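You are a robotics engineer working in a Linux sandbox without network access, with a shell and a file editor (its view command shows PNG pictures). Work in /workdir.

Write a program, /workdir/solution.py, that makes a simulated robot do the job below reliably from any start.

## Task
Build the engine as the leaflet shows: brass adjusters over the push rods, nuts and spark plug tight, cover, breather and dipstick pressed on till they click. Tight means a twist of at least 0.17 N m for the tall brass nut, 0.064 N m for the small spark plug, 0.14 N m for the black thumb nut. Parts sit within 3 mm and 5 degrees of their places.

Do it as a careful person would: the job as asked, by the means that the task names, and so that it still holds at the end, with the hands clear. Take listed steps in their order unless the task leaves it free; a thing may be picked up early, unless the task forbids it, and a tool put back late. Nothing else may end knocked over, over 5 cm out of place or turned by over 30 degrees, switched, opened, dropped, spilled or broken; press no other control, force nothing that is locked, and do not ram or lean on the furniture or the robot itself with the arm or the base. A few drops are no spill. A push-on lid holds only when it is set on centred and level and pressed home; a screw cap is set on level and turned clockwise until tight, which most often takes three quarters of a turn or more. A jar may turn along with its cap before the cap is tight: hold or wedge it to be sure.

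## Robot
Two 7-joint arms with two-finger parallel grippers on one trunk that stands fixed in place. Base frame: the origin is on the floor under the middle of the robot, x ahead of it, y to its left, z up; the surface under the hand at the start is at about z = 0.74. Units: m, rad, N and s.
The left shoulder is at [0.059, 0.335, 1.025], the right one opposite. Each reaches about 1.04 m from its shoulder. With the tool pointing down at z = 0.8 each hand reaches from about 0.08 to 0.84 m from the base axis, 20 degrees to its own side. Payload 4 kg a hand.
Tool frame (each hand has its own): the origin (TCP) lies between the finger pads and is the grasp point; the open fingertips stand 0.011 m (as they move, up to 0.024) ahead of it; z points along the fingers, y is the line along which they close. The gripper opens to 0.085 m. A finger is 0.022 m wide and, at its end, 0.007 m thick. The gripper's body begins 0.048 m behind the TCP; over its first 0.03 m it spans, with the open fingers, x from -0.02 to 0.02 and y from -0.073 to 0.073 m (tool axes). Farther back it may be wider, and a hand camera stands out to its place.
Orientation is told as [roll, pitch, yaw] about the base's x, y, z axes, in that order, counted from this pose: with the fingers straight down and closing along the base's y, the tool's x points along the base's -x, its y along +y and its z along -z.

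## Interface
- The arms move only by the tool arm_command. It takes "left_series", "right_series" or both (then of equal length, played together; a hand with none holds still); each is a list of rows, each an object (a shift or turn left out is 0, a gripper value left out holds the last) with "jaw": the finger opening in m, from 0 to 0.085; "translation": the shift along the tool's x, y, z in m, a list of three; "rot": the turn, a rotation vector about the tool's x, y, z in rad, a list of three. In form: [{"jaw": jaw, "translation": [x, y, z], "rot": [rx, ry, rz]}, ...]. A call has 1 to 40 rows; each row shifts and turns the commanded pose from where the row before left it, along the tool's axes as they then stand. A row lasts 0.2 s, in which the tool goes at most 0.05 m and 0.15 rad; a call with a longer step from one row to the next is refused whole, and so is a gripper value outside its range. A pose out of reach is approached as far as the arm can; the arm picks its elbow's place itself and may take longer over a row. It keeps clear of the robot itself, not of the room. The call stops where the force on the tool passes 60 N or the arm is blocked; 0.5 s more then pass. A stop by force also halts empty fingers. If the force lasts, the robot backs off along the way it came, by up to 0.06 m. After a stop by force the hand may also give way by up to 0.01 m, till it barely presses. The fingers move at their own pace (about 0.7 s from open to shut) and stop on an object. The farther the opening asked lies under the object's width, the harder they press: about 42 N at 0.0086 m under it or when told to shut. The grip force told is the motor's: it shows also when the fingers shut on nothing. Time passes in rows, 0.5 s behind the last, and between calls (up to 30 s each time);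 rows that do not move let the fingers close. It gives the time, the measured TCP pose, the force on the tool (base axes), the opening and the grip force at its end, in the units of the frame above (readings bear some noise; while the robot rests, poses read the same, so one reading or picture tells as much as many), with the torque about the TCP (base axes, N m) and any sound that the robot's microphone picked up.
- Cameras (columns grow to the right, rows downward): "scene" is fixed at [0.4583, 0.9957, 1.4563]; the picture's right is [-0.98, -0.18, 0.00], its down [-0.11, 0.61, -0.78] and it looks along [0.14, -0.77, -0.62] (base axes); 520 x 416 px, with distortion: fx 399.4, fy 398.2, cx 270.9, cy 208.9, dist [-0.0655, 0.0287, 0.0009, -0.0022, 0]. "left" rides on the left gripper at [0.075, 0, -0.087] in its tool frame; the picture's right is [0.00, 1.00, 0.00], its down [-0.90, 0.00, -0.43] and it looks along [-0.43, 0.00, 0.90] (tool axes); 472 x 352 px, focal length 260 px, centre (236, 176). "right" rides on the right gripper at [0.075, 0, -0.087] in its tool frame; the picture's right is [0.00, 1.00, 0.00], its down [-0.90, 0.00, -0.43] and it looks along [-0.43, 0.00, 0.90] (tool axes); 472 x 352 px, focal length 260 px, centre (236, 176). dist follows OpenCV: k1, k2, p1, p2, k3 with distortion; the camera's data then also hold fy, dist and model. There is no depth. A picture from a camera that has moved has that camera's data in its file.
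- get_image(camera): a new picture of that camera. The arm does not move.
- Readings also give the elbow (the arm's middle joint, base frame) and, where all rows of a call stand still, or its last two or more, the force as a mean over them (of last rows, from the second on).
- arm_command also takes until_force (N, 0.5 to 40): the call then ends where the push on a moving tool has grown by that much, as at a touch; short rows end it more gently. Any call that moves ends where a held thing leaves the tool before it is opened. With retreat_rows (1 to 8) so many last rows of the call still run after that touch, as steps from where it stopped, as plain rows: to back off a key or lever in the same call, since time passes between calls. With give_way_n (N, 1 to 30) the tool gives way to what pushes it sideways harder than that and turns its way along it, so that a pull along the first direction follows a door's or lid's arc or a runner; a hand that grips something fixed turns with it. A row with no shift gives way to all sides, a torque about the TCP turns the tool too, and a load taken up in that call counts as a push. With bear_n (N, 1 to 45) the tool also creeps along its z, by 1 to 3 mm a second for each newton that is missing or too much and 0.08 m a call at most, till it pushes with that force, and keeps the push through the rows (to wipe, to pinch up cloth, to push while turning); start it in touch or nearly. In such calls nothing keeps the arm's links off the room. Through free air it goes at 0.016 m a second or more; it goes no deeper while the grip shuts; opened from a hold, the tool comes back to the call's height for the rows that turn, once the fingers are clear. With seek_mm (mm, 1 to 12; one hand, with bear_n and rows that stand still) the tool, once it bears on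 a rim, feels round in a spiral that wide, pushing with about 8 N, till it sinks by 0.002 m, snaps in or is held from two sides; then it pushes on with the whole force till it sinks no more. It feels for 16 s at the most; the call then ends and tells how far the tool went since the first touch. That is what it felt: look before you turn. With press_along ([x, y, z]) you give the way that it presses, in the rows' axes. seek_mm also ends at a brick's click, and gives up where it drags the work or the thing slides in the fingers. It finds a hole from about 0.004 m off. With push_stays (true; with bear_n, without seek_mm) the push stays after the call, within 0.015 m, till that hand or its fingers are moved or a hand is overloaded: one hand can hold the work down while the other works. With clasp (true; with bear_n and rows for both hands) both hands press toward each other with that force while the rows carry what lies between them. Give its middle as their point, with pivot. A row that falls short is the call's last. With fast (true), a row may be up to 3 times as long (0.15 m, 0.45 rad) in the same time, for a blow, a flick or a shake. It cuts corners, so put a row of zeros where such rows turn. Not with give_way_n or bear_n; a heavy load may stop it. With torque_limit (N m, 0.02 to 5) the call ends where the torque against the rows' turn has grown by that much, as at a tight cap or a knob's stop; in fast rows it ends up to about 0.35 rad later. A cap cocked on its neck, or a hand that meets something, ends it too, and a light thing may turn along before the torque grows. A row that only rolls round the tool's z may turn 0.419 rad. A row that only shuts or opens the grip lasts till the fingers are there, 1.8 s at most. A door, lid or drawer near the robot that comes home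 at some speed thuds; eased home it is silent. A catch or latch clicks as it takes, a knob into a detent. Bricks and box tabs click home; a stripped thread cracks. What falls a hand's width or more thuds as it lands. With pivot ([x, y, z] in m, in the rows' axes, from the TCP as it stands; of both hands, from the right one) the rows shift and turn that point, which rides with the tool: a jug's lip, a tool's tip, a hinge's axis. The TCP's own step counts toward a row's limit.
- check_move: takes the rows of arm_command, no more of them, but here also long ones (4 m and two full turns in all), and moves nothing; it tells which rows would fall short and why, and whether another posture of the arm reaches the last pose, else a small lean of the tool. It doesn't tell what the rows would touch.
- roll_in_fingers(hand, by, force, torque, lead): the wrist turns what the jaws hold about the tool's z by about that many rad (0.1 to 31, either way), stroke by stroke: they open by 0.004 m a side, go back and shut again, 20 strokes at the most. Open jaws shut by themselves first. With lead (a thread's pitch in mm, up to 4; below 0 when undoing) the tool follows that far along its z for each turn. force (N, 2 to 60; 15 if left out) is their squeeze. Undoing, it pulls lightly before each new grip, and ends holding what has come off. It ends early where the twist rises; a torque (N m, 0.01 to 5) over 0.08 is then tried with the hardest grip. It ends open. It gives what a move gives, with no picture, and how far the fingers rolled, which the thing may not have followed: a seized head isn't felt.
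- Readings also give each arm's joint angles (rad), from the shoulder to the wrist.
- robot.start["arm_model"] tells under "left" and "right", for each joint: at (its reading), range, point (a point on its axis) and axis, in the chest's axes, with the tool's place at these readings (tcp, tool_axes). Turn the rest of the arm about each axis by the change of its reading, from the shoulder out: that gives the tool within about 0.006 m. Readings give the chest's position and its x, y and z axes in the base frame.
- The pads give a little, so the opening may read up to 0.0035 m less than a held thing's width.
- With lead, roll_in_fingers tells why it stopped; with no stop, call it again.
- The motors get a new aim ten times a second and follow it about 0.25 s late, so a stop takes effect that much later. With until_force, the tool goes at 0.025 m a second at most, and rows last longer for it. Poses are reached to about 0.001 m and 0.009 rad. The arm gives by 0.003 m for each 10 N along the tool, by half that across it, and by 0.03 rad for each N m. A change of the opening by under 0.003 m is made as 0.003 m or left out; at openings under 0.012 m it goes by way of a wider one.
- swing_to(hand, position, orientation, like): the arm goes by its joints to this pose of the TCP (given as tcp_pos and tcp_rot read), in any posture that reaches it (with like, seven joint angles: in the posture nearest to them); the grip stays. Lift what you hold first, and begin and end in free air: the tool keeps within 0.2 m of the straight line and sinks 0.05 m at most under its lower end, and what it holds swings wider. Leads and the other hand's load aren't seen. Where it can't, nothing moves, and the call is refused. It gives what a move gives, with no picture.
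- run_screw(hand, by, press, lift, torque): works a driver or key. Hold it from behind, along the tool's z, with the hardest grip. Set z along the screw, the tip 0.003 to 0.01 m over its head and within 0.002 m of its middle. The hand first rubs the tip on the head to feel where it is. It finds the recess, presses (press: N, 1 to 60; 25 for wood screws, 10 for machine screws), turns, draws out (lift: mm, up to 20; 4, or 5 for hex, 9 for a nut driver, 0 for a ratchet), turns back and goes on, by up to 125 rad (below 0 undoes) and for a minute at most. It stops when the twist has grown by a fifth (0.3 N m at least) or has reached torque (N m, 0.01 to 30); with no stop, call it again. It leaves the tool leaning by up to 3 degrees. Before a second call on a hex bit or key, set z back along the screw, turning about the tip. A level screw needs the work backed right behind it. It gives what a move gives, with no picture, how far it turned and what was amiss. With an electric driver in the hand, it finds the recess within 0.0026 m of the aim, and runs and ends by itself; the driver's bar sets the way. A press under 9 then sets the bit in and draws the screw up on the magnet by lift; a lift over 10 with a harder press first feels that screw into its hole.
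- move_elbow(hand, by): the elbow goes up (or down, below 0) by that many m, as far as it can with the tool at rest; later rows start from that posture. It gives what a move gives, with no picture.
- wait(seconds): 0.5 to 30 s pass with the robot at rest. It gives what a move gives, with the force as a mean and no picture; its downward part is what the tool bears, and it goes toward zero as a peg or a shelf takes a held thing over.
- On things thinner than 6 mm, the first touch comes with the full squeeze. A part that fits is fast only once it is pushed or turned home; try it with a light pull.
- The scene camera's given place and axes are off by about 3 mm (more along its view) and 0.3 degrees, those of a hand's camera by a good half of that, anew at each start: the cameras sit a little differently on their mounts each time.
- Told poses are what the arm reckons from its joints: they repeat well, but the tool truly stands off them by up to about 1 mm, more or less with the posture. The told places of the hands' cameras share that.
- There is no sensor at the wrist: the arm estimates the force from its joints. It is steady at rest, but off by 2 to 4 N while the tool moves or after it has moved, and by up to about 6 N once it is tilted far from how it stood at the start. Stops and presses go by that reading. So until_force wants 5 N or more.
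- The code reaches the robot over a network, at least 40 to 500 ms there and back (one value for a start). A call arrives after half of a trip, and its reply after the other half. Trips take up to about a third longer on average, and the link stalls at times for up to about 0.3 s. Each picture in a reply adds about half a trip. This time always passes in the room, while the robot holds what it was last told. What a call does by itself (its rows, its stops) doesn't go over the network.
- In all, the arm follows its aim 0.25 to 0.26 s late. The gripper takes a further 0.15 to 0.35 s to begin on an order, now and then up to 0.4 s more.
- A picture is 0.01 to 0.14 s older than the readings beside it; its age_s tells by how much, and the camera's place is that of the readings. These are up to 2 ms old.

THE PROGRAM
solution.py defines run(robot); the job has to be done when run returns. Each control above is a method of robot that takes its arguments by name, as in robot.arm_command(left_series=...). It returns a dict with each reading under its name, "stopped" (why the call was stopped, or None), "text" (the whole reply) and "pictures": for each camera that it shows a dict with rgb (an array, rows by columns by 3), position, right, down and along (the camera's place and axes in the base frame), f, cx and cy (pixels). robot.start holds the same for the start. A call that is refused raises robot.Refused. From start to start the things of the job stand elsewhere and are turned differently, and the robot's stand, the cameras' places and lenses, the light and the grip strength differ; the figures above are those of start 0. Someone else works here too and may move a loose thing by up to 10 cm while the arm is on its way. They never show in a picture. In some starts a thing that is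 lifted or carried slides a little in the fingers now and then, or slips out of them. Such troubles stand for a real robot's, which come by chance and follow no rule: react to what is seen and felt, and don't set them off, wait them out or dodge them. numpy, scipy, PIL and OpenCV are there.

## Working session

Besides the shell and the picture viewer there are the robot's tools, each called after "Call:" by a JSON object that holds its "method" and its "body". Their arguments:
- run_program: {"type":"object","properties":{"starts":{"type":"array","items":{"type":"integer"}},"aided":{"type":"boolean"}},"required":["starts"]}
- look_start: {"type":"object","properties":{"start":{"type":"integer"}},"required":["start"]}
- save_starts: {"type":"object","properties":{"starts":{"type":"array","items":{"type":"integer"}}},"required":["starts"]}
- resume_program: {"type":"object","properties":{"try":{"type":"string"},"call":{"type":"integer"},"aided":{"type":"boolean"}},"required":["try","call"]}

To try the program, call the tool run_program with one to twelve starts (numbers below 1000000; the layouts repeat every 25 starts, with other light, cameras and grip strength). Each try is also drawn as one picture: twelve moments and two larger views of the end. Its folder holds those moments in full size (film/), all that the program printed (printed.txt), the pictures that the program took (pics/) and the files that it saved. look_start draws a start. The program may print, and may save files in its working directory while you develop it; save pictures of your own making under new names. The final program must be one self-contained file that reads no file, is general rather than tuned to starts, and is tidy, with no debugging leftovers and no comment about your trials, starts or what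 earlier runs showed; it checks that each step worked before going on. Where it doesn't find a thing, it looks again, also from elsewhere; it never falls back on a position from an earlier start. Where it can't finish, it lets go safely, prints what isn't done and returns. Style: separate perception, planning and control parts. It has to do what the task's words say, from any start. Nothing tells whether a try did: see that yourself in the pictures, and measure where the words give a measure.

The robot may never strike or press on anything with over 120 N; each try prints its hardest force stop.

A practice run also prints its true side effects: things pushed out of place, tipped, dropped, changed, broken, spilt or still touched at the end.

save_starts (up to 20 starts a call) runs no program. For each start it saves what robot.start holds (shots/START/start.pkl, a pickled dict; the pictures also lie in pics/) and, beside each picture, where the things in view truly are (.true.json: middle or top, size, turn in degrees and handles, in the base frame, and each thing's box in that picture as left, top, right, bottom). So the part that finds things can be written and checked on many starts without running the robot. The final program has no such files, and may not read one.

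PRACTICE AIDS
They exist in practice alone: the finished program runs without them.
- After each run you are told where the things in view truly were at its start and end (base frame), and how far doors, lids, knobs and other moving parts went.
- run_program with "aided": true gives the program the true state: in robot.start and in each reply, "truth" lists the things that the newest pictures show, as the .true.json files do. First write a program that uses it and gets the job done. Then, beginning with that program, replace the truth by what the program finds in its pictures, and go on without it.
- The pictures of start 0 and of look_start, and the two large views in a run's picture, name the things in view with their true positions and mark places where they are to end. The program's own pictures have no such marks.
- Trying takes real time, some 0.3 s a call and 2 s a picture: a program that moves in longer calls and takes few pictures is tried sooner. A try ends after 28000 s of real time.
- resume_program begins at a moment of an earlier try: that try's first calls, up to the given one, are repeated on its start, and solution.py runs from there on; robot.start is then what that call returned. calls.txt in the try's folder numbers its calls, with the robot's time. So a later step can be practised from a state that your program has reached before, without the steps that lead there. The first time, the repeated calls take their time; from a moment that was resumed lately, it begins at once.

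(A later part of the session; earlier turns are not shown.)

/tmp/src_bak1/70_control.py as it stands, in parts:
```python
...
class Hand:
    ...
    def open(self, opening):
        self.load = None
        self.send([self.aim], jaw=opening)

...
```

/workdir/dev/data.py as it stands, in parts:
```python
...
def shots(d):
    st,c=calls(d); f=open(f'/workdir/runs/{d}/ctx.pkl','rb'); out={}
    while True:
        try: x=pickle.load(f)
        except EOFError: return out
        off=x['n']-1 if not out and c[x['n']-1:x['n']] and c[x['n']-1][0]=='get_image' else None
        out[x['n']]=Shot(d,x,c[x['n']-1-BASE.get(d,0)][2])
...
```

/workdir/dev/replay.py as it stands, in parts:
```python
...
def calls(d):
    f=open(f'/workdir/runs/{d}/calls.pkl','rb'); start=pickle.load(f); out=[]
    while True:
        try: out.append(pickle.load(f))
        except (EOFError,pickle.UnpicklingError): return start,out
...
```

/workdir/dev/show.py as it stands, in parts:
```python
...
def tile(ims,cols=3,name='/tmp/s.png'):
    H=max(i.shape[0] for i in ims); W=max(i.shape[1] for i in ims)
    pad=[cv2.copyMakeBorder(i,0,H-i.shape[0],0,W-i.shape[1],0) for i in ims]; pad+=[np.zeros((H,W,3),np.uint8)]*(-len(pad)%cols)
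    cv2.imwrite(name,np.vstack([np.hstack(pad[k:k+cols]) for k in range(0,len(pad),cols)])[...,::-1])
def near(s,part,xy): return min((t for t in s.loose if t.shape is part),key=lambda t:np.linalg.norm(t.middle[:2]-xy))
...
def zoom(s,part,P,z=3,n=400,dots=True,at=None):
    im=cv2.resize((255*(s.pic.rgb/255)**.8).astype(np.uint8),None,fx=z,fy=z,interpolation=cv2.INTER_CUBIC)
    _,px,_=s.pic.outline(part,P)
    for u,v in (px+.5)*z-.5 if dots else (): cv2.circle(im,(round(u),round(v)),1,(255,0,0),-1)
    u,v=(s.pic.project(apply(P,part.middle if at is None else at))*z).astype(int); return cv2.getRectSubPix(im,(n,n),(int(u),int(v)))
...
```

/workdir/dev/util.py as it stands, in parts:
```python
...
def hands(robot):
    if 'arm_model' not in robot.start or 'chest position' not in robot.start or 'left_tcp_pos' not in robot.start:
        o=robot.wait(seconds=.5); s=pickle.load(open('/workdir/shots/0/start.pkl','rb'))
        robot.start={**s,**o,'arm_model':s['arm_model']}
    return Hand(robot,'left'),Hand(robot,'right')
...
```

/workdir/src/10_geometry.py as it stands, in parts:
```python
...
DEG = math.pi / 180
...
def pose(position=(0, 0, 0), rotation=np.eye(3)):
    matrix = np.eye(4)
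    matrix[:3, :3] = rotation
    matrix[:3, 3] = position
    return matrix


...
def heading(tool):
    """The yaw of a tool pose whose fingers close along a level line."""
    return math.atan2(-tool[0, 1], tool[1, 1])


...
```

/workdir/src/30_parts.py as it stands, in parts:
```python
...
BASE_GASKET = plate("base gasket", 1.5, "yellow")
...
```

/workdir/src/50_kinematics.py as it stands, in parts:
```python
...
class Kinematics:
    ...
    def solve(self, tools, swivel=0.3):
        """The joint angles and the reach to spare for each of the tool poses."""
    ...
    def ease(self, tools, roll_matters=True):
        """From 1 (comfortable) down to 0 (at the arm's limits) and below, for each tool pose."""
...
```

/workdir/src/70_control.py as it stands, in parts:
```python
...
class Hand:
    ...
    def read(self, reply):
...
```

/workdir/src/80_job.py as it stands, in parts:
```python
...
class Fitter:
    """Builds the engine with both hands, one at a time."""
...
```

Call:
{"method": "run_program", "body": {"starts": [103,105,108,110], "aided": true}}

```text
start 103: the program ran to its end; ended at 2264 s after 649 calls; force stops 0; side effects: none; picture: runs/039_start103/film.png
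truly, at the start (base frame, m): cam follower middle [0.696, 0.021, 0.754], turned -128.0 degrees; push rod middle [0.7, -0.241, 0.791], turned -90.0 degrees; cam follower middle [0.583, -0.114, 0.754], turned 90.0 degrees; push rod middle [0.7, -0.283, 0.791], turned -90.0 degrees; yellow base gasket middle [0.7, 0.332, 0.753], turned -88.0 degrees; cylinder barrel middle [0.498, 0.316, 0.768], turned -101.0 degrees; copper head gasket middle [0.7, 0.468, 0.753], turned -93.0 degrees; finned cylinder head middle [0.441, 0.52, 0.774], turned 123.0 degrees; rocker assembly middle [0.372, -0.094, 0.756], turned -29.0 degrees; tall brass nut middle [0.749, -0.242, 0.751], turned -47.0 degrees; tall brass nut middle [0.784, -0.022, 0.751], turned 18.0 degrees; tall brass nut middle [0.571, -0.169, 0.751], turned 78.0 degrees; tall brass nut middle [0.423, 0.116, 0.751], turned -144.0 degrees; small spark plug middle [0.7, -0.199, 0.78], turned -90.0 degrees; black thumb nut middle [0.684, 0.156, 0.747], turned -87.0 degrees; red rocker cover middle [0.735, -0.435, 0.762], turned 110.0 degrees
truly, at the end (base frame, m): yellow base gasket middle [0.563, 0.1, 0.821], turned -90.0 degrees; cylinder barrel middle [0.563, 0.1, 0.849], turned -90.0 degrees; copper head gasket middle [0.563, 0.1, 0.878], turned -90.0 degrees; finned cylinder head middle [0.563, 0.1, 0.913], turned -90.0 degrees; tall brass nut middle [0.54, 0.14, 0.92], turned 85.0 degrees; tall brass nut middle [0.6, 0.14, 0.92], turned 70.0 degrees; tall brass nut middle [0.54, 0.06, 0.92], turned -45.0 degrees; tall brass nut middle [0.6, 0.06, 0.92], turned -86.0 degrees; small spark plug middle [0.6, 0.1, 0.927], turned -45.0 degrees; red rocker cover middle [0.547, 0.1, 0.935], turned 90.0 degrees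; blue breather middle [0.6, -0.008, 0.824], turned 42.0 degrees; yellow dipstick middle [0.538, -0.008, 0.823], turned -44.0 degrees

start 105: the program ran to its end; ended at 2469 s after 714 calls; force stops 0; side effects: none; picture: runs/039_start105/film.png
truly, at the start (base frame, m): cam follower middle [0.774, -0.2, 0.754], turned 80.0 degrees; push rod middle [0.7, -0.291, 0.791], turned -90.0 degrees; cam follower middle [0.488, -0.228, 0.754], turned -20.0 degrees; push rod middle [0.7, -0.333, 0.791], turned -90.0 degrees; yellow base gasket middle [0.7, 0.282, 0.753], turned -88.0 degrees; cylinder barrel middle [0.553, 0.308, 0.768], turned 91.0 degrees; copper head gasket middle [0.7, 0.42, 0.753], turned -99.0 degrees; finned cylinder head middle [0.536, 0.477, 0.774], turned 143.0 degrees; rocker assembly middle [0.73, -0.057, 0.756], turned -13.0 degrees; tall brass nut middle [0.757, 0.129, 0.751], turned -65.0 degrees; tall brass nut middle [0.869, -0.227, 0.751], turned -75.0 degrees; tall brass nut middle [0.846, -0.161, 0.751], turned -6.0 degrees; tall brass nut middle [0.296, -0.337, 0.751], turned -124.0 degrees; small spark plug middle [0.7, -0.249, 0.78], turned -90.0 degrees; black thumb nut middle [0.733, -0.205, 0.747], turned 169.0 degrees; red rocker cover middle [0.576, -0.222, 0.762], turned -104.0 degrees
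truly, at the end (base frame, m): yellow base gasket middle [0.562, 0.05, 0.821], turned -90.0 degrees; cylinder barrel middle [0.563, 0.049, 0.849], turned -90.0 degrees; copper head gasket middle [0.563, 0.049, 0.878], turned -90.0 degrees; finned cylinder head middle [0.563, 0.049, 0.913], turned -90.0 degrees; tall brass nut middle [0.54, 0.09, 0.92], turned 57.0 degrees; tall brass nut middle [0.6, 0.01, 0.92], turned -94.0 degrees; tall brass nut middle [0.6, 0.09, 0.92], turned 93.0 degrees; small spark plug middle [0.6, 0.049, 0.927], turned -76.0 degrees; red rocker cover middle [0.548, 0.049, 0.935], turned -90.0 degrees; blue breather middle [0.6, -0.058, 0.824], turned 175.0 degrees; yellow dipstick middle [0.538, -0.058, 0.823], turned -71.0 degrees
base gasket: the fingers did not close on the base gasket as they should
base gasket: the fingers did not close on the base gasket as they should
base gasket: the fingers did not close on the barrel as they should
base gasket: the fingers met something at the base gasket

start 108: the program ran to its end; ended at 2474 s after 672 calls; force stops 0; side effects: none; picture: runs/039_start108/film.png
truly, at the start (base frame, m): cam follower middle [0.731, 0.077, 0.754], turned 50.0 degrees; push rod middle [0.7, -0.241, 0.791], turned -90.0 degrees; cam follower middle [0.624, -0.215, 0.754], turned 113.0 degrees; push rod middle [0.7, -0.283, 0.791], turned -90.0 degrees; yellow base gasket middle [0.7, 0.332, 0.753], turned -88.0 degrees; cylinder barrel middle [0.551, 0.346, 0.768], turned -75.0 degrees; copper head gasket middle [0.694, 0.469, 0.753], turned -92.0 degrees; finned cylinder head middle [0.354, 0.4, 0.774], turned -51.0 degrees; rocker assembly middle [0.612, -0.172, 0.756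], turned -93.0 degrees; tall brass nut middle [0.408, 0.109, 0.751], turned -137.0 degrees; tall brass nut middle [0.816, -0.178, 0.751], turned 129.0 degrees; tall brass nut middle [0.786, -0.123, 0.751], turned 140.0 degrees; tall brass nut middle [0.518, -0.338, 0.751], turned 112.0 degrees; small spark plug middle [0.7, -0.199, 0.78], turned -90.0 degrees; black thumb nut middle [0.775, -0.006, 0.747], turned 85.0 degrees; red rocker cover middle [0.508, -0.223, 0.762], turned 99.0 degrees
truly, at the end (base frame, m): yellow base gasket middle [0.563, 0.1, 0.821], turned -90.0 degrees; cylinder barrel middle [0.563, 0.1, 0.849], turned -90.0 degrees; copper head gasket middle [0.562, 0.101, 0.878], turned -90.0 degrees; finned cylinder head middle [0.563, 0.099, 0.913], turned -90.0 degrees; tall brass nut middle [0.54, 0.14, 0.92], turned 100.0 degrees; tall brass nut middle [0.6, 0.06, 0.92], turned -71.0 degrees; tall brass nut middle [0.6, 0.14, 0.92], turned -60.0 degrees; small spark plug middle [0.6, 0.099, 0.927], turned -45.0 degrees; red rocker cover middle [0.547, 0.099, 0.935], turned 90.0 degrees; blue breather middle [0.6, -0.008, 0.824], turned 177.0 degrees; yellow dipstick middle [0.538, -0.008, 0.823], turned -59.0 degrees
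brass nut: the brass nut is not where it was

start 110: the program ran to its end; ended at 2341 s after 697 calls; force stops 0; side effects: none; picture: runs/039_start110/film.png
truly, at the start (base frame, m): cam follower middle [0.478, -0.109, 0.754], turned 138.0 degrees; push rod middle [0.7, -0.191, 0.791], turned -90.0 degrees; cam follower middle [0.688, 0.016, 0.754], turned 139.0 degrees; push rod middle [0.7, -0.233, 0.791], turned -90.0 degrees; yellow base gasket middle [0.7, 0.382, 0.753], turned -88.0 degrees; cylinder barrel middle [0.464, 0.415, 0.768], turned 61.0 degrees; copper head gasket middle [0.7, 0.518, 0.753], turned -93.0 degrees; finned cylinder head middle [0.543, 0.584, 0.774], turned -172.0 degrees; rocker assembly middle [0.779, -0.241, 0.756], turned 5.0 degrees; tall brass nut middle [0.522, 0.295, 0.751], turned 23.0 degrees; tall brass nut middle [0.658, 0.178, 0.751], turned -18.0 degrees; tall brass nut middle [0.429, 0.136, 0.751], turned 20.0 degrees; tall brass nut middle [0.571, -0.132, 0.751], turned 82.0 degrees; small spark plug middle [0.7, -0.149, 0.78], turned -90.0 degrees; black thumb nut middle [0.624, -0.109, 0.747], turned -118.0 degrees; red rocker cover middle [0.556, -0.338, 0.762], turned -130.0 degrees
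truly, at the end (base frame, m): cylinder barrel middle [0.563, 0.15, 0.849], turned -90.0 degrees; copper head gasket middle [0.564, 0.15, 0.878], turned -90.0 degrees; finned cylinder head middle [0.564, 0.151, 0.913], turned -90.0 degrees; blue breather middle [0.6, 0.042, 0.824], turned 48.0 degrees; yellow dipstick middle [0.538, 0.042, 0.823], turned -60.0 degrees
brass nut: the left arm cannot get clear
brass nut: the left arm cannot get clear
brass nut: the left arm cannot get clear
```

```bash
cd /workdir; for s in 103 105 108 110; do echo == $s; tail -1 runs/039_start$s/log.txt; grep -c "_tap" runs/039_start$s/log.txt; grep -h "gauge ->" runs/039_start$s/log.txt | awk '{printf "%s ",$NF}'; echo; grep -h "ease_in ->" runs/039_start$s/log.txt | awk '{printf "%s ",$NF}'; echo; grep -h "sight_at" runs/039_start$s/log.txt | sed 's/.*sight_at -> //' | awk '{for(i=1;i<=NF;i++) if($i ~ /^0\./){printf "%s:%s ",substr($(i-1),1,4),$i; break}}'; echo; grep -h "screw ->" runs/039_start$s/log.txt | sed 's/.*screw -> //' | cut -c1-14 | tr '\n' ' '; echo; done; sed -n '/===== 2 /,/===== 3 /p' runs/039_start105/log.txt | cut -c1-200
```

```text
== 103
 649  2264 END real 2979 cpu 91
0
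-0.8 -0.4 2.4 1.9 2.7 1.1 0.1 -0.4 0.3 
1.5 0.6 1.3 0.2 1.1 -0.1 -1.5 -1.7 -1.5 -1.8 0.3 0.1 -0.6 0.6 -0.0 -0.1 -0.8 -0.0 
foll:0.81 foll:0.73 gask:0.88 barr:0.85 gask:0.88 head:0.72 nut:0.83 nut:0.88 nut:0.90 nut:0.88 plug:0.75 rod:0.46 rod:0.38 rod:0.53 rock:0.71 nut:0.62 cove:0.92 dips:0.89 brea:0.86 
(36.843, True) (37.0000000000 (37.017, True) (37.2099999999 (31.2580000000 (37.193, True) 
== 105
 714  2469 END real 2989 cpu 111
2
-0.6 -0.7 0.7 1.7 1.7 0.9 -0.4 -0.5 0.1 
1.1 -0.7 2.6 0.6 -0.2 0.3 -1.6 -1.2 -1.5 -1.5 0.4 0.7 0.7 0.8 -0.1 -1.1 -0.6 -0.1 
foll:0.68 foll:0.76 gask:0.86 barr:0.86 gask:0.85 head:0.73 nut:0.87 nut:0.79 nut:0.88 nut:0.87 plug:0.74 rod:0.79 rod:0.64 rock:0.68 nut:0.63 cove:0.93 dips:0.89 brea:0.80 
(37.925, True) (37.891, True) (37.9070000000 (37.7330000000 (31.2400000000 (37.751, True) 
== 108
 672  2474 END real 3140 cpu 99
0
-0.6 -0.4 2.0 1.6 1.0 1.0 -0.2 -0.3 0.0 
0.8 0.3 1.6 -0.4 1.1 0.0 -1.6 -1.4 -1.6 -1.5 0.2 -0.3 0.8 0.9 2.2 -1.4 -0.7 -0.1 
foll:0.68 foll:0.74 gask:0.87 barr:0.85 gask:0.87 head:0.81 nut:0.87 nut:0.88 nut:0.87 nut:0.87 plug:0.74 rod:0.43 rod:0.42 rock:0.68 nut:0.59 cove:0.93 dips:0.87 brea:0.82 
(36.861, True) (37.035, True) (37.193, True) (37.21, True)  (31.2580000000 (38.082, True) 
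== 110
 697  2341 END real 2874 cpu 97
3
-0.7 -0.6 2.5 1.7 1.9 0.8 -0.3 -1.5 0.2 
-0.4 -0.1 0.8 0.3 1.0 0.5 -1.3 -1.5 -1.4 -1.4 0.6 -0.3 -0.4 -0.1 0.1 -1.0 -0.1 -0.2 
foll:0.64 foll:0.71 gask:0.86 barr:0.86 gask:0.88 head:0.81 nut:0.86 nut:0.85 nut:0.88 nut:0.81 plug:0.78 rod:0.63 rod:0.65 rock:0.67 nut:0.67 cove:0.92 dips:0.84 brea:0.79 
(37.541, True) (37.2099999999 (37.751, True) (37.21, True)  (31.2580000000 (37.891, True) 
 104   208 fit ===== 2 base gasket
 104   208  is_in_place -> False
 104   208   choose -> base gasket left [652.4 279.6 776.5]92/0 > [515.1 49.0 866.5]90/0 final c2.4 w9 p6,6
 109   220   review -> base gasket lead 0.24 moved [-0.1  0.1  0. ] 0deg score 0.93 T[ 0.9 -0.6 -0.2] tilt 0/0
 109   220   pick_up base gasket left [652.4 279.7 776.5]92/0 > [515.1 49.0 866.5]90/0 final c2.2 w9 p6,6
 112   223    review -> base gasket lead 1.00 moved [ 0.  -0.3  0. ] 0deg score 0.92 T[ 1.  -0.9 -0.2] tilt 0/0
 112   223    refine -> base gasket by [-0.   0.1  0. ] T[ 1.  -0.8 -0.2] tilt 0/0
 116   231     TROUBLE in grasp Trouble the fingers did not close on the base gasket as they should
 118   234  is_in_place -> False
 121   239   take_stock [652.4 279.5 740. ] ['base gasket']
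 121   239    search -> base gasket [708.3 281.6 752.0] tilt 0 T[ 1.3 -0.7 -0.2] tilt 0/0
 121   239   choose -> base gasket left [652.7 279.6 776.5]-88/0 > [515.1 49.0 866.5]-90/0 final c2.5 w9 p6,6
 124   245   review -> base gasket lead 0.25 moved [ 0.3 -0.3  0. ] 0deg score 0.93 T[ 1.6 -1.  -0.2] tilt 0/0
 124   245   pick_up base gasket left [653.0 279.4 776.5]-88/0 > [515.1 49.0 866.5]-90/0 final c2.2 w9 p6,6
 127   248    review -> base gasket lead 1.00 moved [-0.1  0.2  0. ] 0deg score 0.92 T[ 1.4 -0.8 -0.2] tilt 0/0
 127   248    refine -> base gasket by [ 0.1 -0.1  0. ] T[ 1.5 -0.9 -0.2] tilt 0/0
 131   256     TROUBLE in grasp Trouble the fingers did not close on the base gasket as they should
 133   260  is_in_place -> False
 136   264   take_stock [652.9 279.5 740. ] ['base gasket']
 136   264    search -> base gasket [707.5 284.2 740.0] tilt 0 T[  0.5   1.8 -12.2] tilt 0/0
 136   264   choose -> barrel left [573.4 307.8 802.0]91/0 > [400.0 19.5 802.0]180/0 aside c0.4 w15 p6,6
 139   275   pick_up barrel left [573.8 308.1 802.0]91/0 > [419.5 -0.0 802.0]90/0 aside c0.2 w15 p6,6
 142   278    refine -> barrel by [0.1 0.3 0. ] T[ 1.2 -0.5  0. ] tilt 0/0
 146   285     TROUBLE in grasp Trouble the fingers did not close on the barrel as they should
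 148   289  is_in_place -> False
 151   294   take_stock [573.7 307.9 740. ] ['barrel']
 151   294    search -> barrel [467.4 340.5 740.0] tilt 0 T[ 0.4 -0.5  0. ] tilt 0/0
 151   294   choose -> base gasket left [652.0 281.1 764.5]-87/0 > [515.1 49.0 866.5]-90/0 final c3.8 w9 p6,6
 154   300   review -> base gasket lead 0.06 moved [ 4.6 -3.8  0. ] 91deg score 0.68 T[  5.1  -2.  -12.2] tilt 0/0
 157   308   review -> base gasket lead 0.07 moved [ 0. -0.  0.] 0deg score 0.60 T[  5.2  -2.  -12.2] tilt 0/0
 160   317   review -> base gasket lead 0.07 moved [ 0.1 -1.4  0. ] 0deg score 0.57 T[  5.3  -3.4 -12.2] tilt 0/0
 160   317   pick_up base gasket left [703.4 327.2 764.5]-178/0 > [515.1 49.0 866.5]-90/0 final c1.6 w9 p6,6
 167   329     TROUBLE in grasp Trouble the fingers met something at the base gasket
 169   332  is_in_place -> False
 172   335   take_stock [703.4 327.2 740. ] ['base gasket']
 172   335    search -> base gasket [709.4 283.3 752.0] tilt 0 T[ 1.4 -0.  -0.2] tilt 0/0
 172   335   choose -> base gasket left [653.9 280.8 770.5]92/0 > [515.1 49.0 860.5]90/0 final c2.6 w9 p6,6
 175   345   review -> base gasket lead 0.25 moved [ 0.  -0.1  0. ] 0deg score 0.93 T[ 1.4 -0.2 -0.2] tilt 0/0
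 175   345   pick_up base gasket left [653.9 280.7 770.5]93/0 > [515.1 49.0 860.5]90/0 final c2.3 w9 p6,6
 178   349    review -> base gasket lead 1.00 moved [-0.1 -0.1  0. ] 0deg score 0.92 T[ 1.3 -0.3 -0.2] tilt 0/0
 178   349    refine -> base gasket by [0.1 0.1 0. ] T[ 1.4 -0.2 -0.2] tilt 0/0
 182   356    grasp -> w 8.8 off [0.3 -0.0 -0.2](-0.1 0.0 -0.2)
 183   358   insert 
 186   362    sight_load -> 0.76/1.00 mid [ 0.4  0.  -0.8] turn [ 0.  -0.1  0. ] T[ 0.7 -1.2  0.5] tilt 0/0
 186   362    drift -> crankcase [0.  0.2 0. ] 0.04deg
 186   362    ease_in mouth [515.1 49.2 934.9]90/0 depth 78.9
 190   379    ease_in -> True at [0.4 0.1] rel bottom 2.6
 193   382   drift -> crankcase [-0.3  0.   0.1] 0.06deg
 193   382   sight_at -> base gasket 0.86 (0.74/1.00) off [-0.4 -0.2 0.9](0.4 -0.1 0.1) T[ 1.3 -1.3  0.6] tilt 0/0
 193   382  is_in_place -> True
 193   382 fit ===== 3 barrel
```

View /workdir/runs/039_start110/film.png

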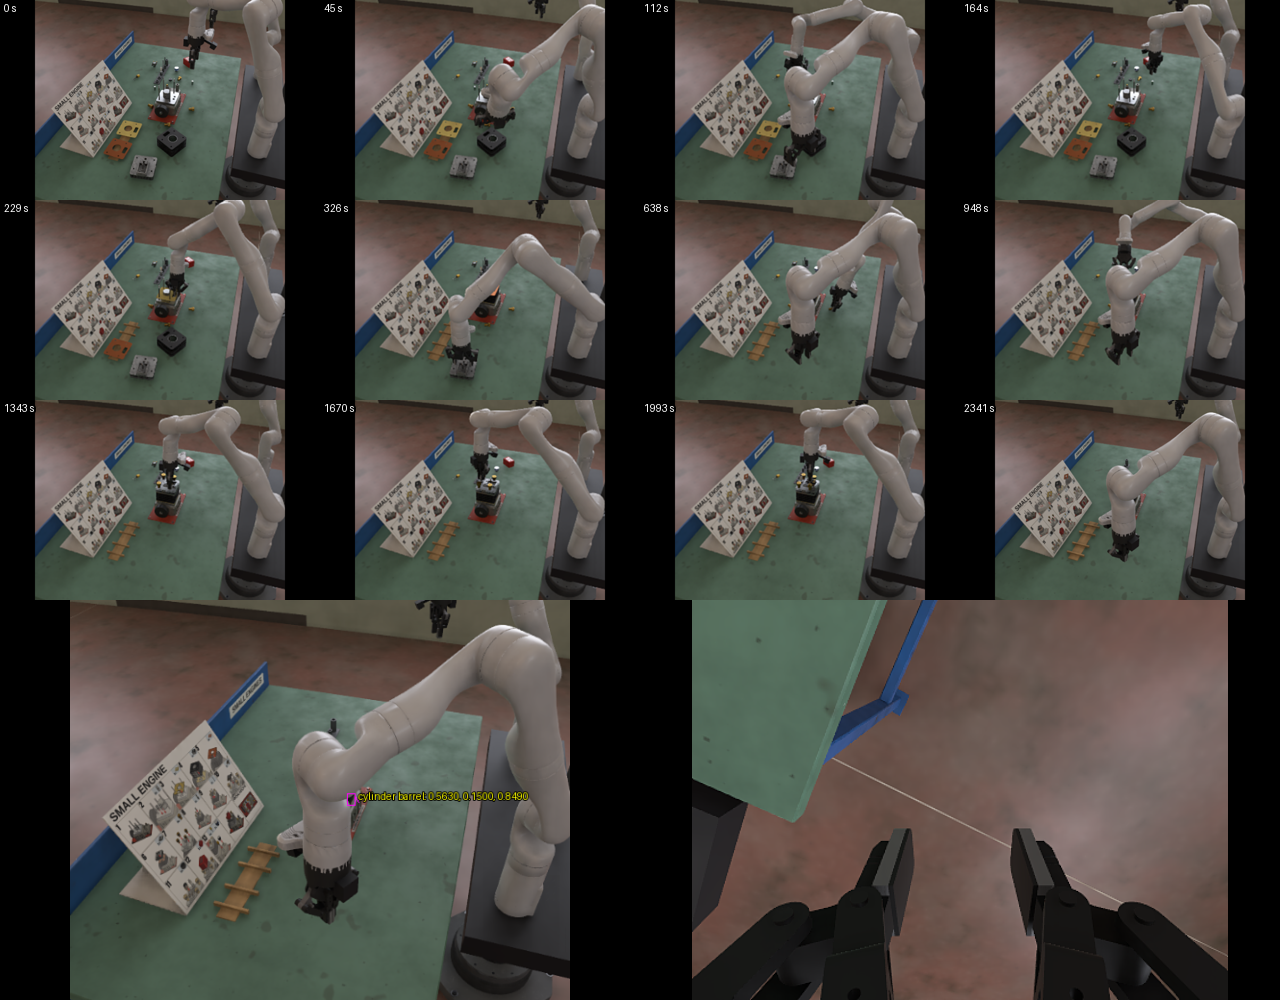

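```bash
cd /workdir && cat > /tmp/v.py <<'EOF'
exec(open('/workdir/dev/show.py').read())
st,c=calls('039_start105')
for n in (112,113,114,115,116,117,129,130,131,180,181,182):
    name,k,o=c[n-1]
    rows=k.get('left_series') or []
    print(n,name,len(rows),rows and rows[0].get('jaw'),np.array(o['left_tcp_pos'])*1e3 if 'left_tcp_pos' in o else '',o.get('left_grip_width'),o.get('left_grasp_force'),o.get('left_contact_force'),o.get('stopped'))
S=shots('039_start105')
tile([zoom(S[n],BASE_GASKET,near(S[n],BASE_GASKET,[.7,.28]).pose,z=2,n=560) for n in (109,112,178)],3)
EOF
python3 /tmp/v.py; grep -n -B8 -A3 "cannot get clear" runs/039_start110/log.txt | cut -c1-260 | head -70
```

```text
112 get_image 0 []  None None None None
113 arm_command 2 None [652.4 279.9 836.3] 0.0148 0.1 [-0.5, -1.5, 1.9] None
114 arm_command 13 None [652.3 279.3 784.5] 0.0148 0.1 [0.7, -1.7, -0.1] None
115 arm_command 5 None [652.7 279.5 776.2] 0.0148 0.0 [-1.3, -1.5, 1.9] None
116 arm_command 1 0.0 [652.9 279.6 777.2] 0.0 28.5 [-1.1, -0.3, 4.0] None
117 arm_command 1 0.0149 [652.8 279.7 775.8] 0.0148 0.1 [0.2, -1.8, 0.5] None
129 arm_command 13 None [653.3 280.  784.2] 0.0148 0.0 [1.0, -2.1, 1.2] None
130 arm_command 4 None [653.  279.7 776.3] 0.0148 0.0 [-0.4, -1.4, 2.0] None
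131 arm_command 1 0.0 [653.5 279.2 777.2] 0.0 29.0 [0.0, -1.1, 4.0] None
180 arm_command 13 None [654.1 280.4 777.7] 0.0152 0.0 [1.0, -1.3, 2.6] None
181 arm_command 4 None [653.9 280.3 770.6] 0.0152 0.1 [0.5, -0.8, 1.2] None
182 arm_command 1 0.0 [653.9 280.3 770.7] 0.0088 39.2 [0.6, -0.8, 1.3] None
206- 349  1195       ! check_move ['left hand would fall short: row 4 (row 4: joint 6 at its end (1 is at the shoulder); short by 0.024 m and 0.0 rad; another posture of the arm reaches the last pose)']
207- 350  1195       ! check_move ['left hand would fall short: row 4 (row 4: joint 6 at its end (1 is at the shoulder); short by 0.03 m and 0.0 rad; another posture of the arm reaches the last pose)']
208- 351  1195       ! check_move ['left hand would fall short: row 4 (row 4: joint 6 at its end (1 is at the shoulder); short by 0.03 m and 0.0 rad; another posture of the arm reaches the last pose)']
209- 352  1195       ! check_move ['left hand would fall short: row 4 (row 4: joint 6 at its end (1 is at the shoulder); short by 0.032 m and 0.0 rad; another posture of the arm reaches the last pose)']
210- 353  1195       ! check_move ['left hand would fall short: row 4 (row 4: joint 6 at its end (1 is at the shoulder); short by 0.032 m and 0.0 rad; another posture of the arm reaches the last pose)']
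211- 354  1195       ! check_move ['left hand would fall short: row 4 (row 4: joint 6 at its end (1 is at the shoulder); short by 0.032 m and 0.0 rad; another posture of the arm reaches the last pose)']
212- 354  1195     swing_home left
213- 355  1198        ! arm_command ['left hand out of reach, approached as far as the arm can: row 10 (row 10: joint 6 at its end (1 is at the shoulder); short by 0.007 m and 0.0 rad)']
214: 355  1198      TROUBLE in swing_home Trouble the left arm cannot get clear
215- 355  1198  set_down [413.0 -7.5 750.9](-23.5 -87.8 -23.5)
216- 356  1198      ! check_move ['left hand would fall short: row 1 (row 1: joint 6 at its end (1 is at the shoulder); short by 0.02 m and 0.0 rad; another posture of the arm reaches the last pose)']
217- 357  1198      ! check_move ['left hand would fall short: row 1 (row 1: joint 6 at its end (1 is at the shoulder); short by 0.02 m and 0.0 rad; another posture of the arm reaches the last pose)']
218- 358  1198      ! check_move ['left hand would fall short: row 1 (row 1: joint 6 at its end (1 is at the shoulder); short by 0.031 m and 0.0 rad; another posture of the arm reaches the last pose)']
219- 359  1198      ! check_move ['left hand would fall short: row 1 (row 1: joint 6 at its end (1 is at the shoulder); short by 0.031 m and 0.0 rad; another posture of the arm reaches the last pose)']
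220- 360  1198      ! check_move ['left hand would fall short: row 1 (row 1: joint 6 at its end (1 is at the shoulder); short by 0.031 m and 0.0 rad; another posture of the arm reaches the last pose)']
221- 361  1198      ! check_move ['left hand would fall short: row 1 (row 1: joint 6 at its end (1 is at the shoulder); short by 0.033 m and 0.0 rad; another posture of the arm reaches the last pose)']
222- 362  1198      ! check_move ['left hand would fall short: row 1, 2 (row 1: joint 6 at its end (1 is at the shoulder); short by 0.013 m and 0.0 rad; another posture of the arm reaches the last pose)']
223- 362  1198    swing_home left
224- 363  1200       ! arm_command ['left hand out of reach, approached as far as the arm can: row 2 (row 2: joint 6 at its end (1 is at the shoulder); short by 0.012 m and 0.0 rad)']
225: 363  1200     TROUBLE in swing_home Trouble the left arm cannot get clear
226- 363  1200  set_down [413.0 -7.5 750.9](-23.5 -87.8 -23.5)
227- 364  1200      ! check_move ['left hand would fall short: row 1 (row 1: joint 6 at its end (1 is at the shoulder); short by 0.01 m and 0.0 rad; another posture of the arm reaches the last pose)']
228- 365  1200      ! check_move ['left hand would fall short: row 1 (row 1: joint 6 at its end (1 is at the shoulder); short by 0.01 m and 0.0 rad; another posture of the arm reaches the last pose)']
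229- 366  1200      ! check_move ['left hand would fall short: row 1 (row 1: joint 6 at its end (1 is at the shoulder); short by 0.021 m and 0.0 rad; another posture of the arm reaches the last pose)']
230- 367  1200      ! check_move ['left hand would fall short: row 1 (row 1: joint 6 at its end (1 is at the shoulder); short by 0.021 m and 0.0 rad; another posture of the arm reaches the last pose)']
231- 368  1200      ! check_move ['left hand would fall short: row 1 (row 1: joint 6 at its end (1 is at the shoulder); short by 0.021 m and 0.0 rad; another posture of the arm reaches the last pose)']
232- 369  1200      ! check_move ['left hand would fall short: row 1 (row 1: joint 6 at its end (1 is at the shoulder); short by 0.023 m and 0.0 rad; another posture of the arm reaches the last pose)']
233- 370  1200      ! check_move ['left hand would fall short: row 1 (row 1: joint 6 at its end (1 is at the shoulder); short by 0.026 m and 0.0 rad; another posture of the arm reaches the last pose)']
234- 370  1200    swing_home left
235- 371  1201       ! arm_command ['left hand out of reach, approached as far as the arm can: row 2 (row 2: joint 6 at its end (1 is at the shoulder); short by 0.012 m and 0.0 rad)']
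236: 371  1201     TROUBLE in swing_home Trouble the left arm cannot get clear
237- 371  1201  set_down [413.0 -7.5 750.9](-23.5 -87.8 -23.5)
238- 376  1214  is_in_place -> False
239- 376  1214   choose -> brass nut right [388.5 6.7 767.1]-30/-15 > [526.4 197.5 939.3]150/75 final c6.0 w22 p14,14
```

View /tmp/s.png

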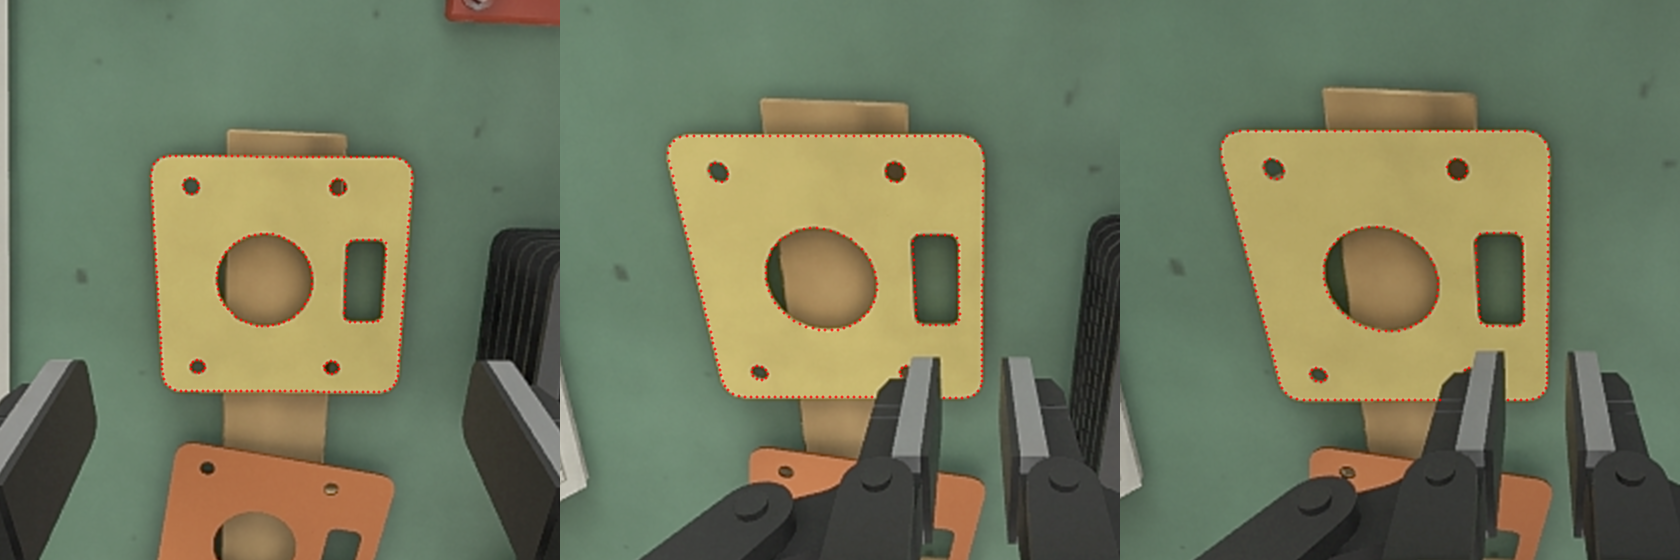

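```bash
cd /workdir && sed -n 194,205p runs/039_start110/log.txt | cut -c1-220; cat > /tmp/v.py <<'EOF'
exec(open('/workdir/dev/show.py').read())
np.set_printoptions(precision=2)
st,c=calls('039_start110')
class R: Refused=KeyError; start=st
f=Fitter(R()); h=f.hands[1]
for n in list(range(336,349))+[355,363,371,372,373,374]:
    name,k,o=c[n-1]
    if 'left_tcp_pos' in o and name!='get_image':
        h.read(o); print(n,name,(h.pose[:3,3]*1e3).round(),'%.0f/%.0f'%(heading(h.pose)/DEG,-math.degrees(math.atan2(-h.pose[2,0],-h.pose[2,2]))),h.joints,h.kinematics.solve(h.pose)[0][0],'%.2f'%h.kinematics.ease(h.pose)[0])
print(st['arm_model']['left']['range'])
EOF
python3 /tmp/v.py; grep -h "fall short" runs/039*/log.txt | grep -o "joint [0-9] at its end\|out of reach\|robot itself[a-z ]*" | sort | uniq -c; grep -c "fall short" runs/039*/log.txt; grep -c swing_home runs/039*/log.txt
```

```text
 329  1169 fit ===== 9 brass nut
 329  1169  is_in_place -> False
 329  1169   choose -> brass nut left [661.1 179.7 767.0]180/-15 > [402.4 1.7 767.6]134/-1 aside c1.9 w27 p9,14
 332  1173   review -> brass nut lead 0.01 moved [ 0.8 -0.3  0.2] 14deg score 0.63 T[-0.5 -0.6 -0.1] tilt 90/90
 335  1175   review -> brass nut lead 0.06 moved [-0.1 -0.1  0. ] 0deg score 0.67 T[-0.6 -0.6 -0.1] tilt 90/90
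 339  1180   review -> brass nut lead 0.07 moved [-0.1  0.1  0. ] 0deg score 0.71 T[-0.7 -0.5 -0.1] tilt 90/90
 339  1180   pick_up brass nut left [659.5 176.8 769.9]162/-15 > [400.0 117.7 769.9]90/-15 aside c11.3 w22 p5,14
 342  1186    review -> brass nut lead 1.00 moved [-0.1 -0.3  0. ] 1deg score 0.80 T[-0.8 -0.8 -0.1] tilt 90/90
 342  1186    refine -> brass nut by [ 0. -0. -0.] T[-0.7 -0.5 -0.1] tilt 90/90
 346  1193    grasp -> w 22.1 off [0.6 -0.0 -0.5](-0.1 0.1 0.0)
 347  1195   set_down [400.0 105.0 750.9](-69.3 -69.3 -69.3)
 348  1195       ! check_move ['left hand would fall short: row 4 (row 4: joint 6 at its end (1 is at the shoulder); short by 0.024 m and 0.0 rad; another posture of the arm reaches the last pose)']
336 arm_command [674. 187. 860.] -150/-5 [ 0.25  0.98  0.14  0.89 -0.17  1.35 -0.65] [ 0.07  1.   -0.35  0.89  0.24  1.35 -0.86] 1.00
338 arm_command [676. 173. 842.] 165/-5 [ 0.25  1.04  0.    0.82 -0.    1.37  0.01] [ 0.13  1.05 -0.34  0.82  0.29  1.39 -0.13] 1.00
341 arm_command [659. 177. 840.] 162/-15 [0.26 1.17 0.01 0.56 0.01 1.67 0.06] [ 0.18  1.18 -0.32  0.56  0.29  1.68 -0.03] 0.56
343 arm_command [660. 177. 830.] 161/-15 [0.26 1.19 0.01 0.56 0.01 1.67 0.07] [ 0.19  1.2  -0.32  0.56  0.3   1.68 -0.03] 0.55
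344 arm_command [660. 177. 777.] 161/-15 [0.26 1.23 0.01 0.62 0.01 1.55 0.07] [ 0.18  1.25 -0.32  0.62  0.3   1.56 -0.04] 0.69
345 arm_command [660. 176. 770.] 161/-15 [0.26 1.24 0.01 0.62 0.01 1.54 0.07] [ 0.18  1.25 -0.32  0.63  0.3   1.55 -0.04] 0.70
346 arm_command [660. 176. 770.] 161/-15 [0.26 1.24 0.01 0.62 0.01 1.54 0.07] [ 0.18  1.25 -0.32  0.62  0.3   1.55 -0.04] 0.70
347 arm_command [661. 177. 840.] 161/-15 [0.26 1.18 0.01 0.54 0.01 1.68 0.07] [ 0.18  1.19 -0.32  0.54  0.29  1.69 -0.02] 0.53
355 arm_command [660. 177. 952.] 161/-15 [0.26 1.2  0.01 0.13 0.01 2.07 0.08] [ 0.24  1.2  -0.31  0.15  0.3   2.06  0.05] -0.36
363 arm_command [658. 177. 963.] 161/-14 [0.26 1.18 0.02 0.15 0.01 2.07 0.08] [ 0.24  1.18 -0.31  0.16  0.31  2.07  0.04] -0.38
371 arm_command [655. 178. 972.] 161/-14 [0.26 1.13 0.01 0.21 0.01 2.03 0.08] [ 0.23  1.13 -0.31  0.22  0.3   2.03  0.03] -0.22
373 arm_command [402.  -2. 811.] 150/-15 [ 0.68  0.83 -0.1   1.42  0.01  1.14 -0.24] [ 0.52  0.86 -0.39  1.43  0.24  1.16 -0.43] 1.00
374 arm_command [403.  -2. 770.] 150/-15 [ 0.68  0.9  -0.09  1.44  0.02  1.06 -0.23] [ 0.53  0.93 -0.38  1.44  0.26  1.08 -0.43] 1.00
[[-3.05433, 3.05433], [-2.19911, 2.19911], [-3.05433, 3.05433], [0.03491, 2.53073], [-3.05433, 3.05433], [-2.04204, 2.04204], [-3.05433, 3.05433]]
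     21 joint 6 at its end
      2 joint 7 at its end
runs/039_start103/log.txt:0
runs/039_start105/log.txt:0
runs/039_start108/log.txt:0
runs/039_start110/log.txt:23
runs/039_start103/log.txt:2
runs/039_start105/log.txt:2
runs/039_start108/log.txt:2
runs/039_start110/log.txt:8
```

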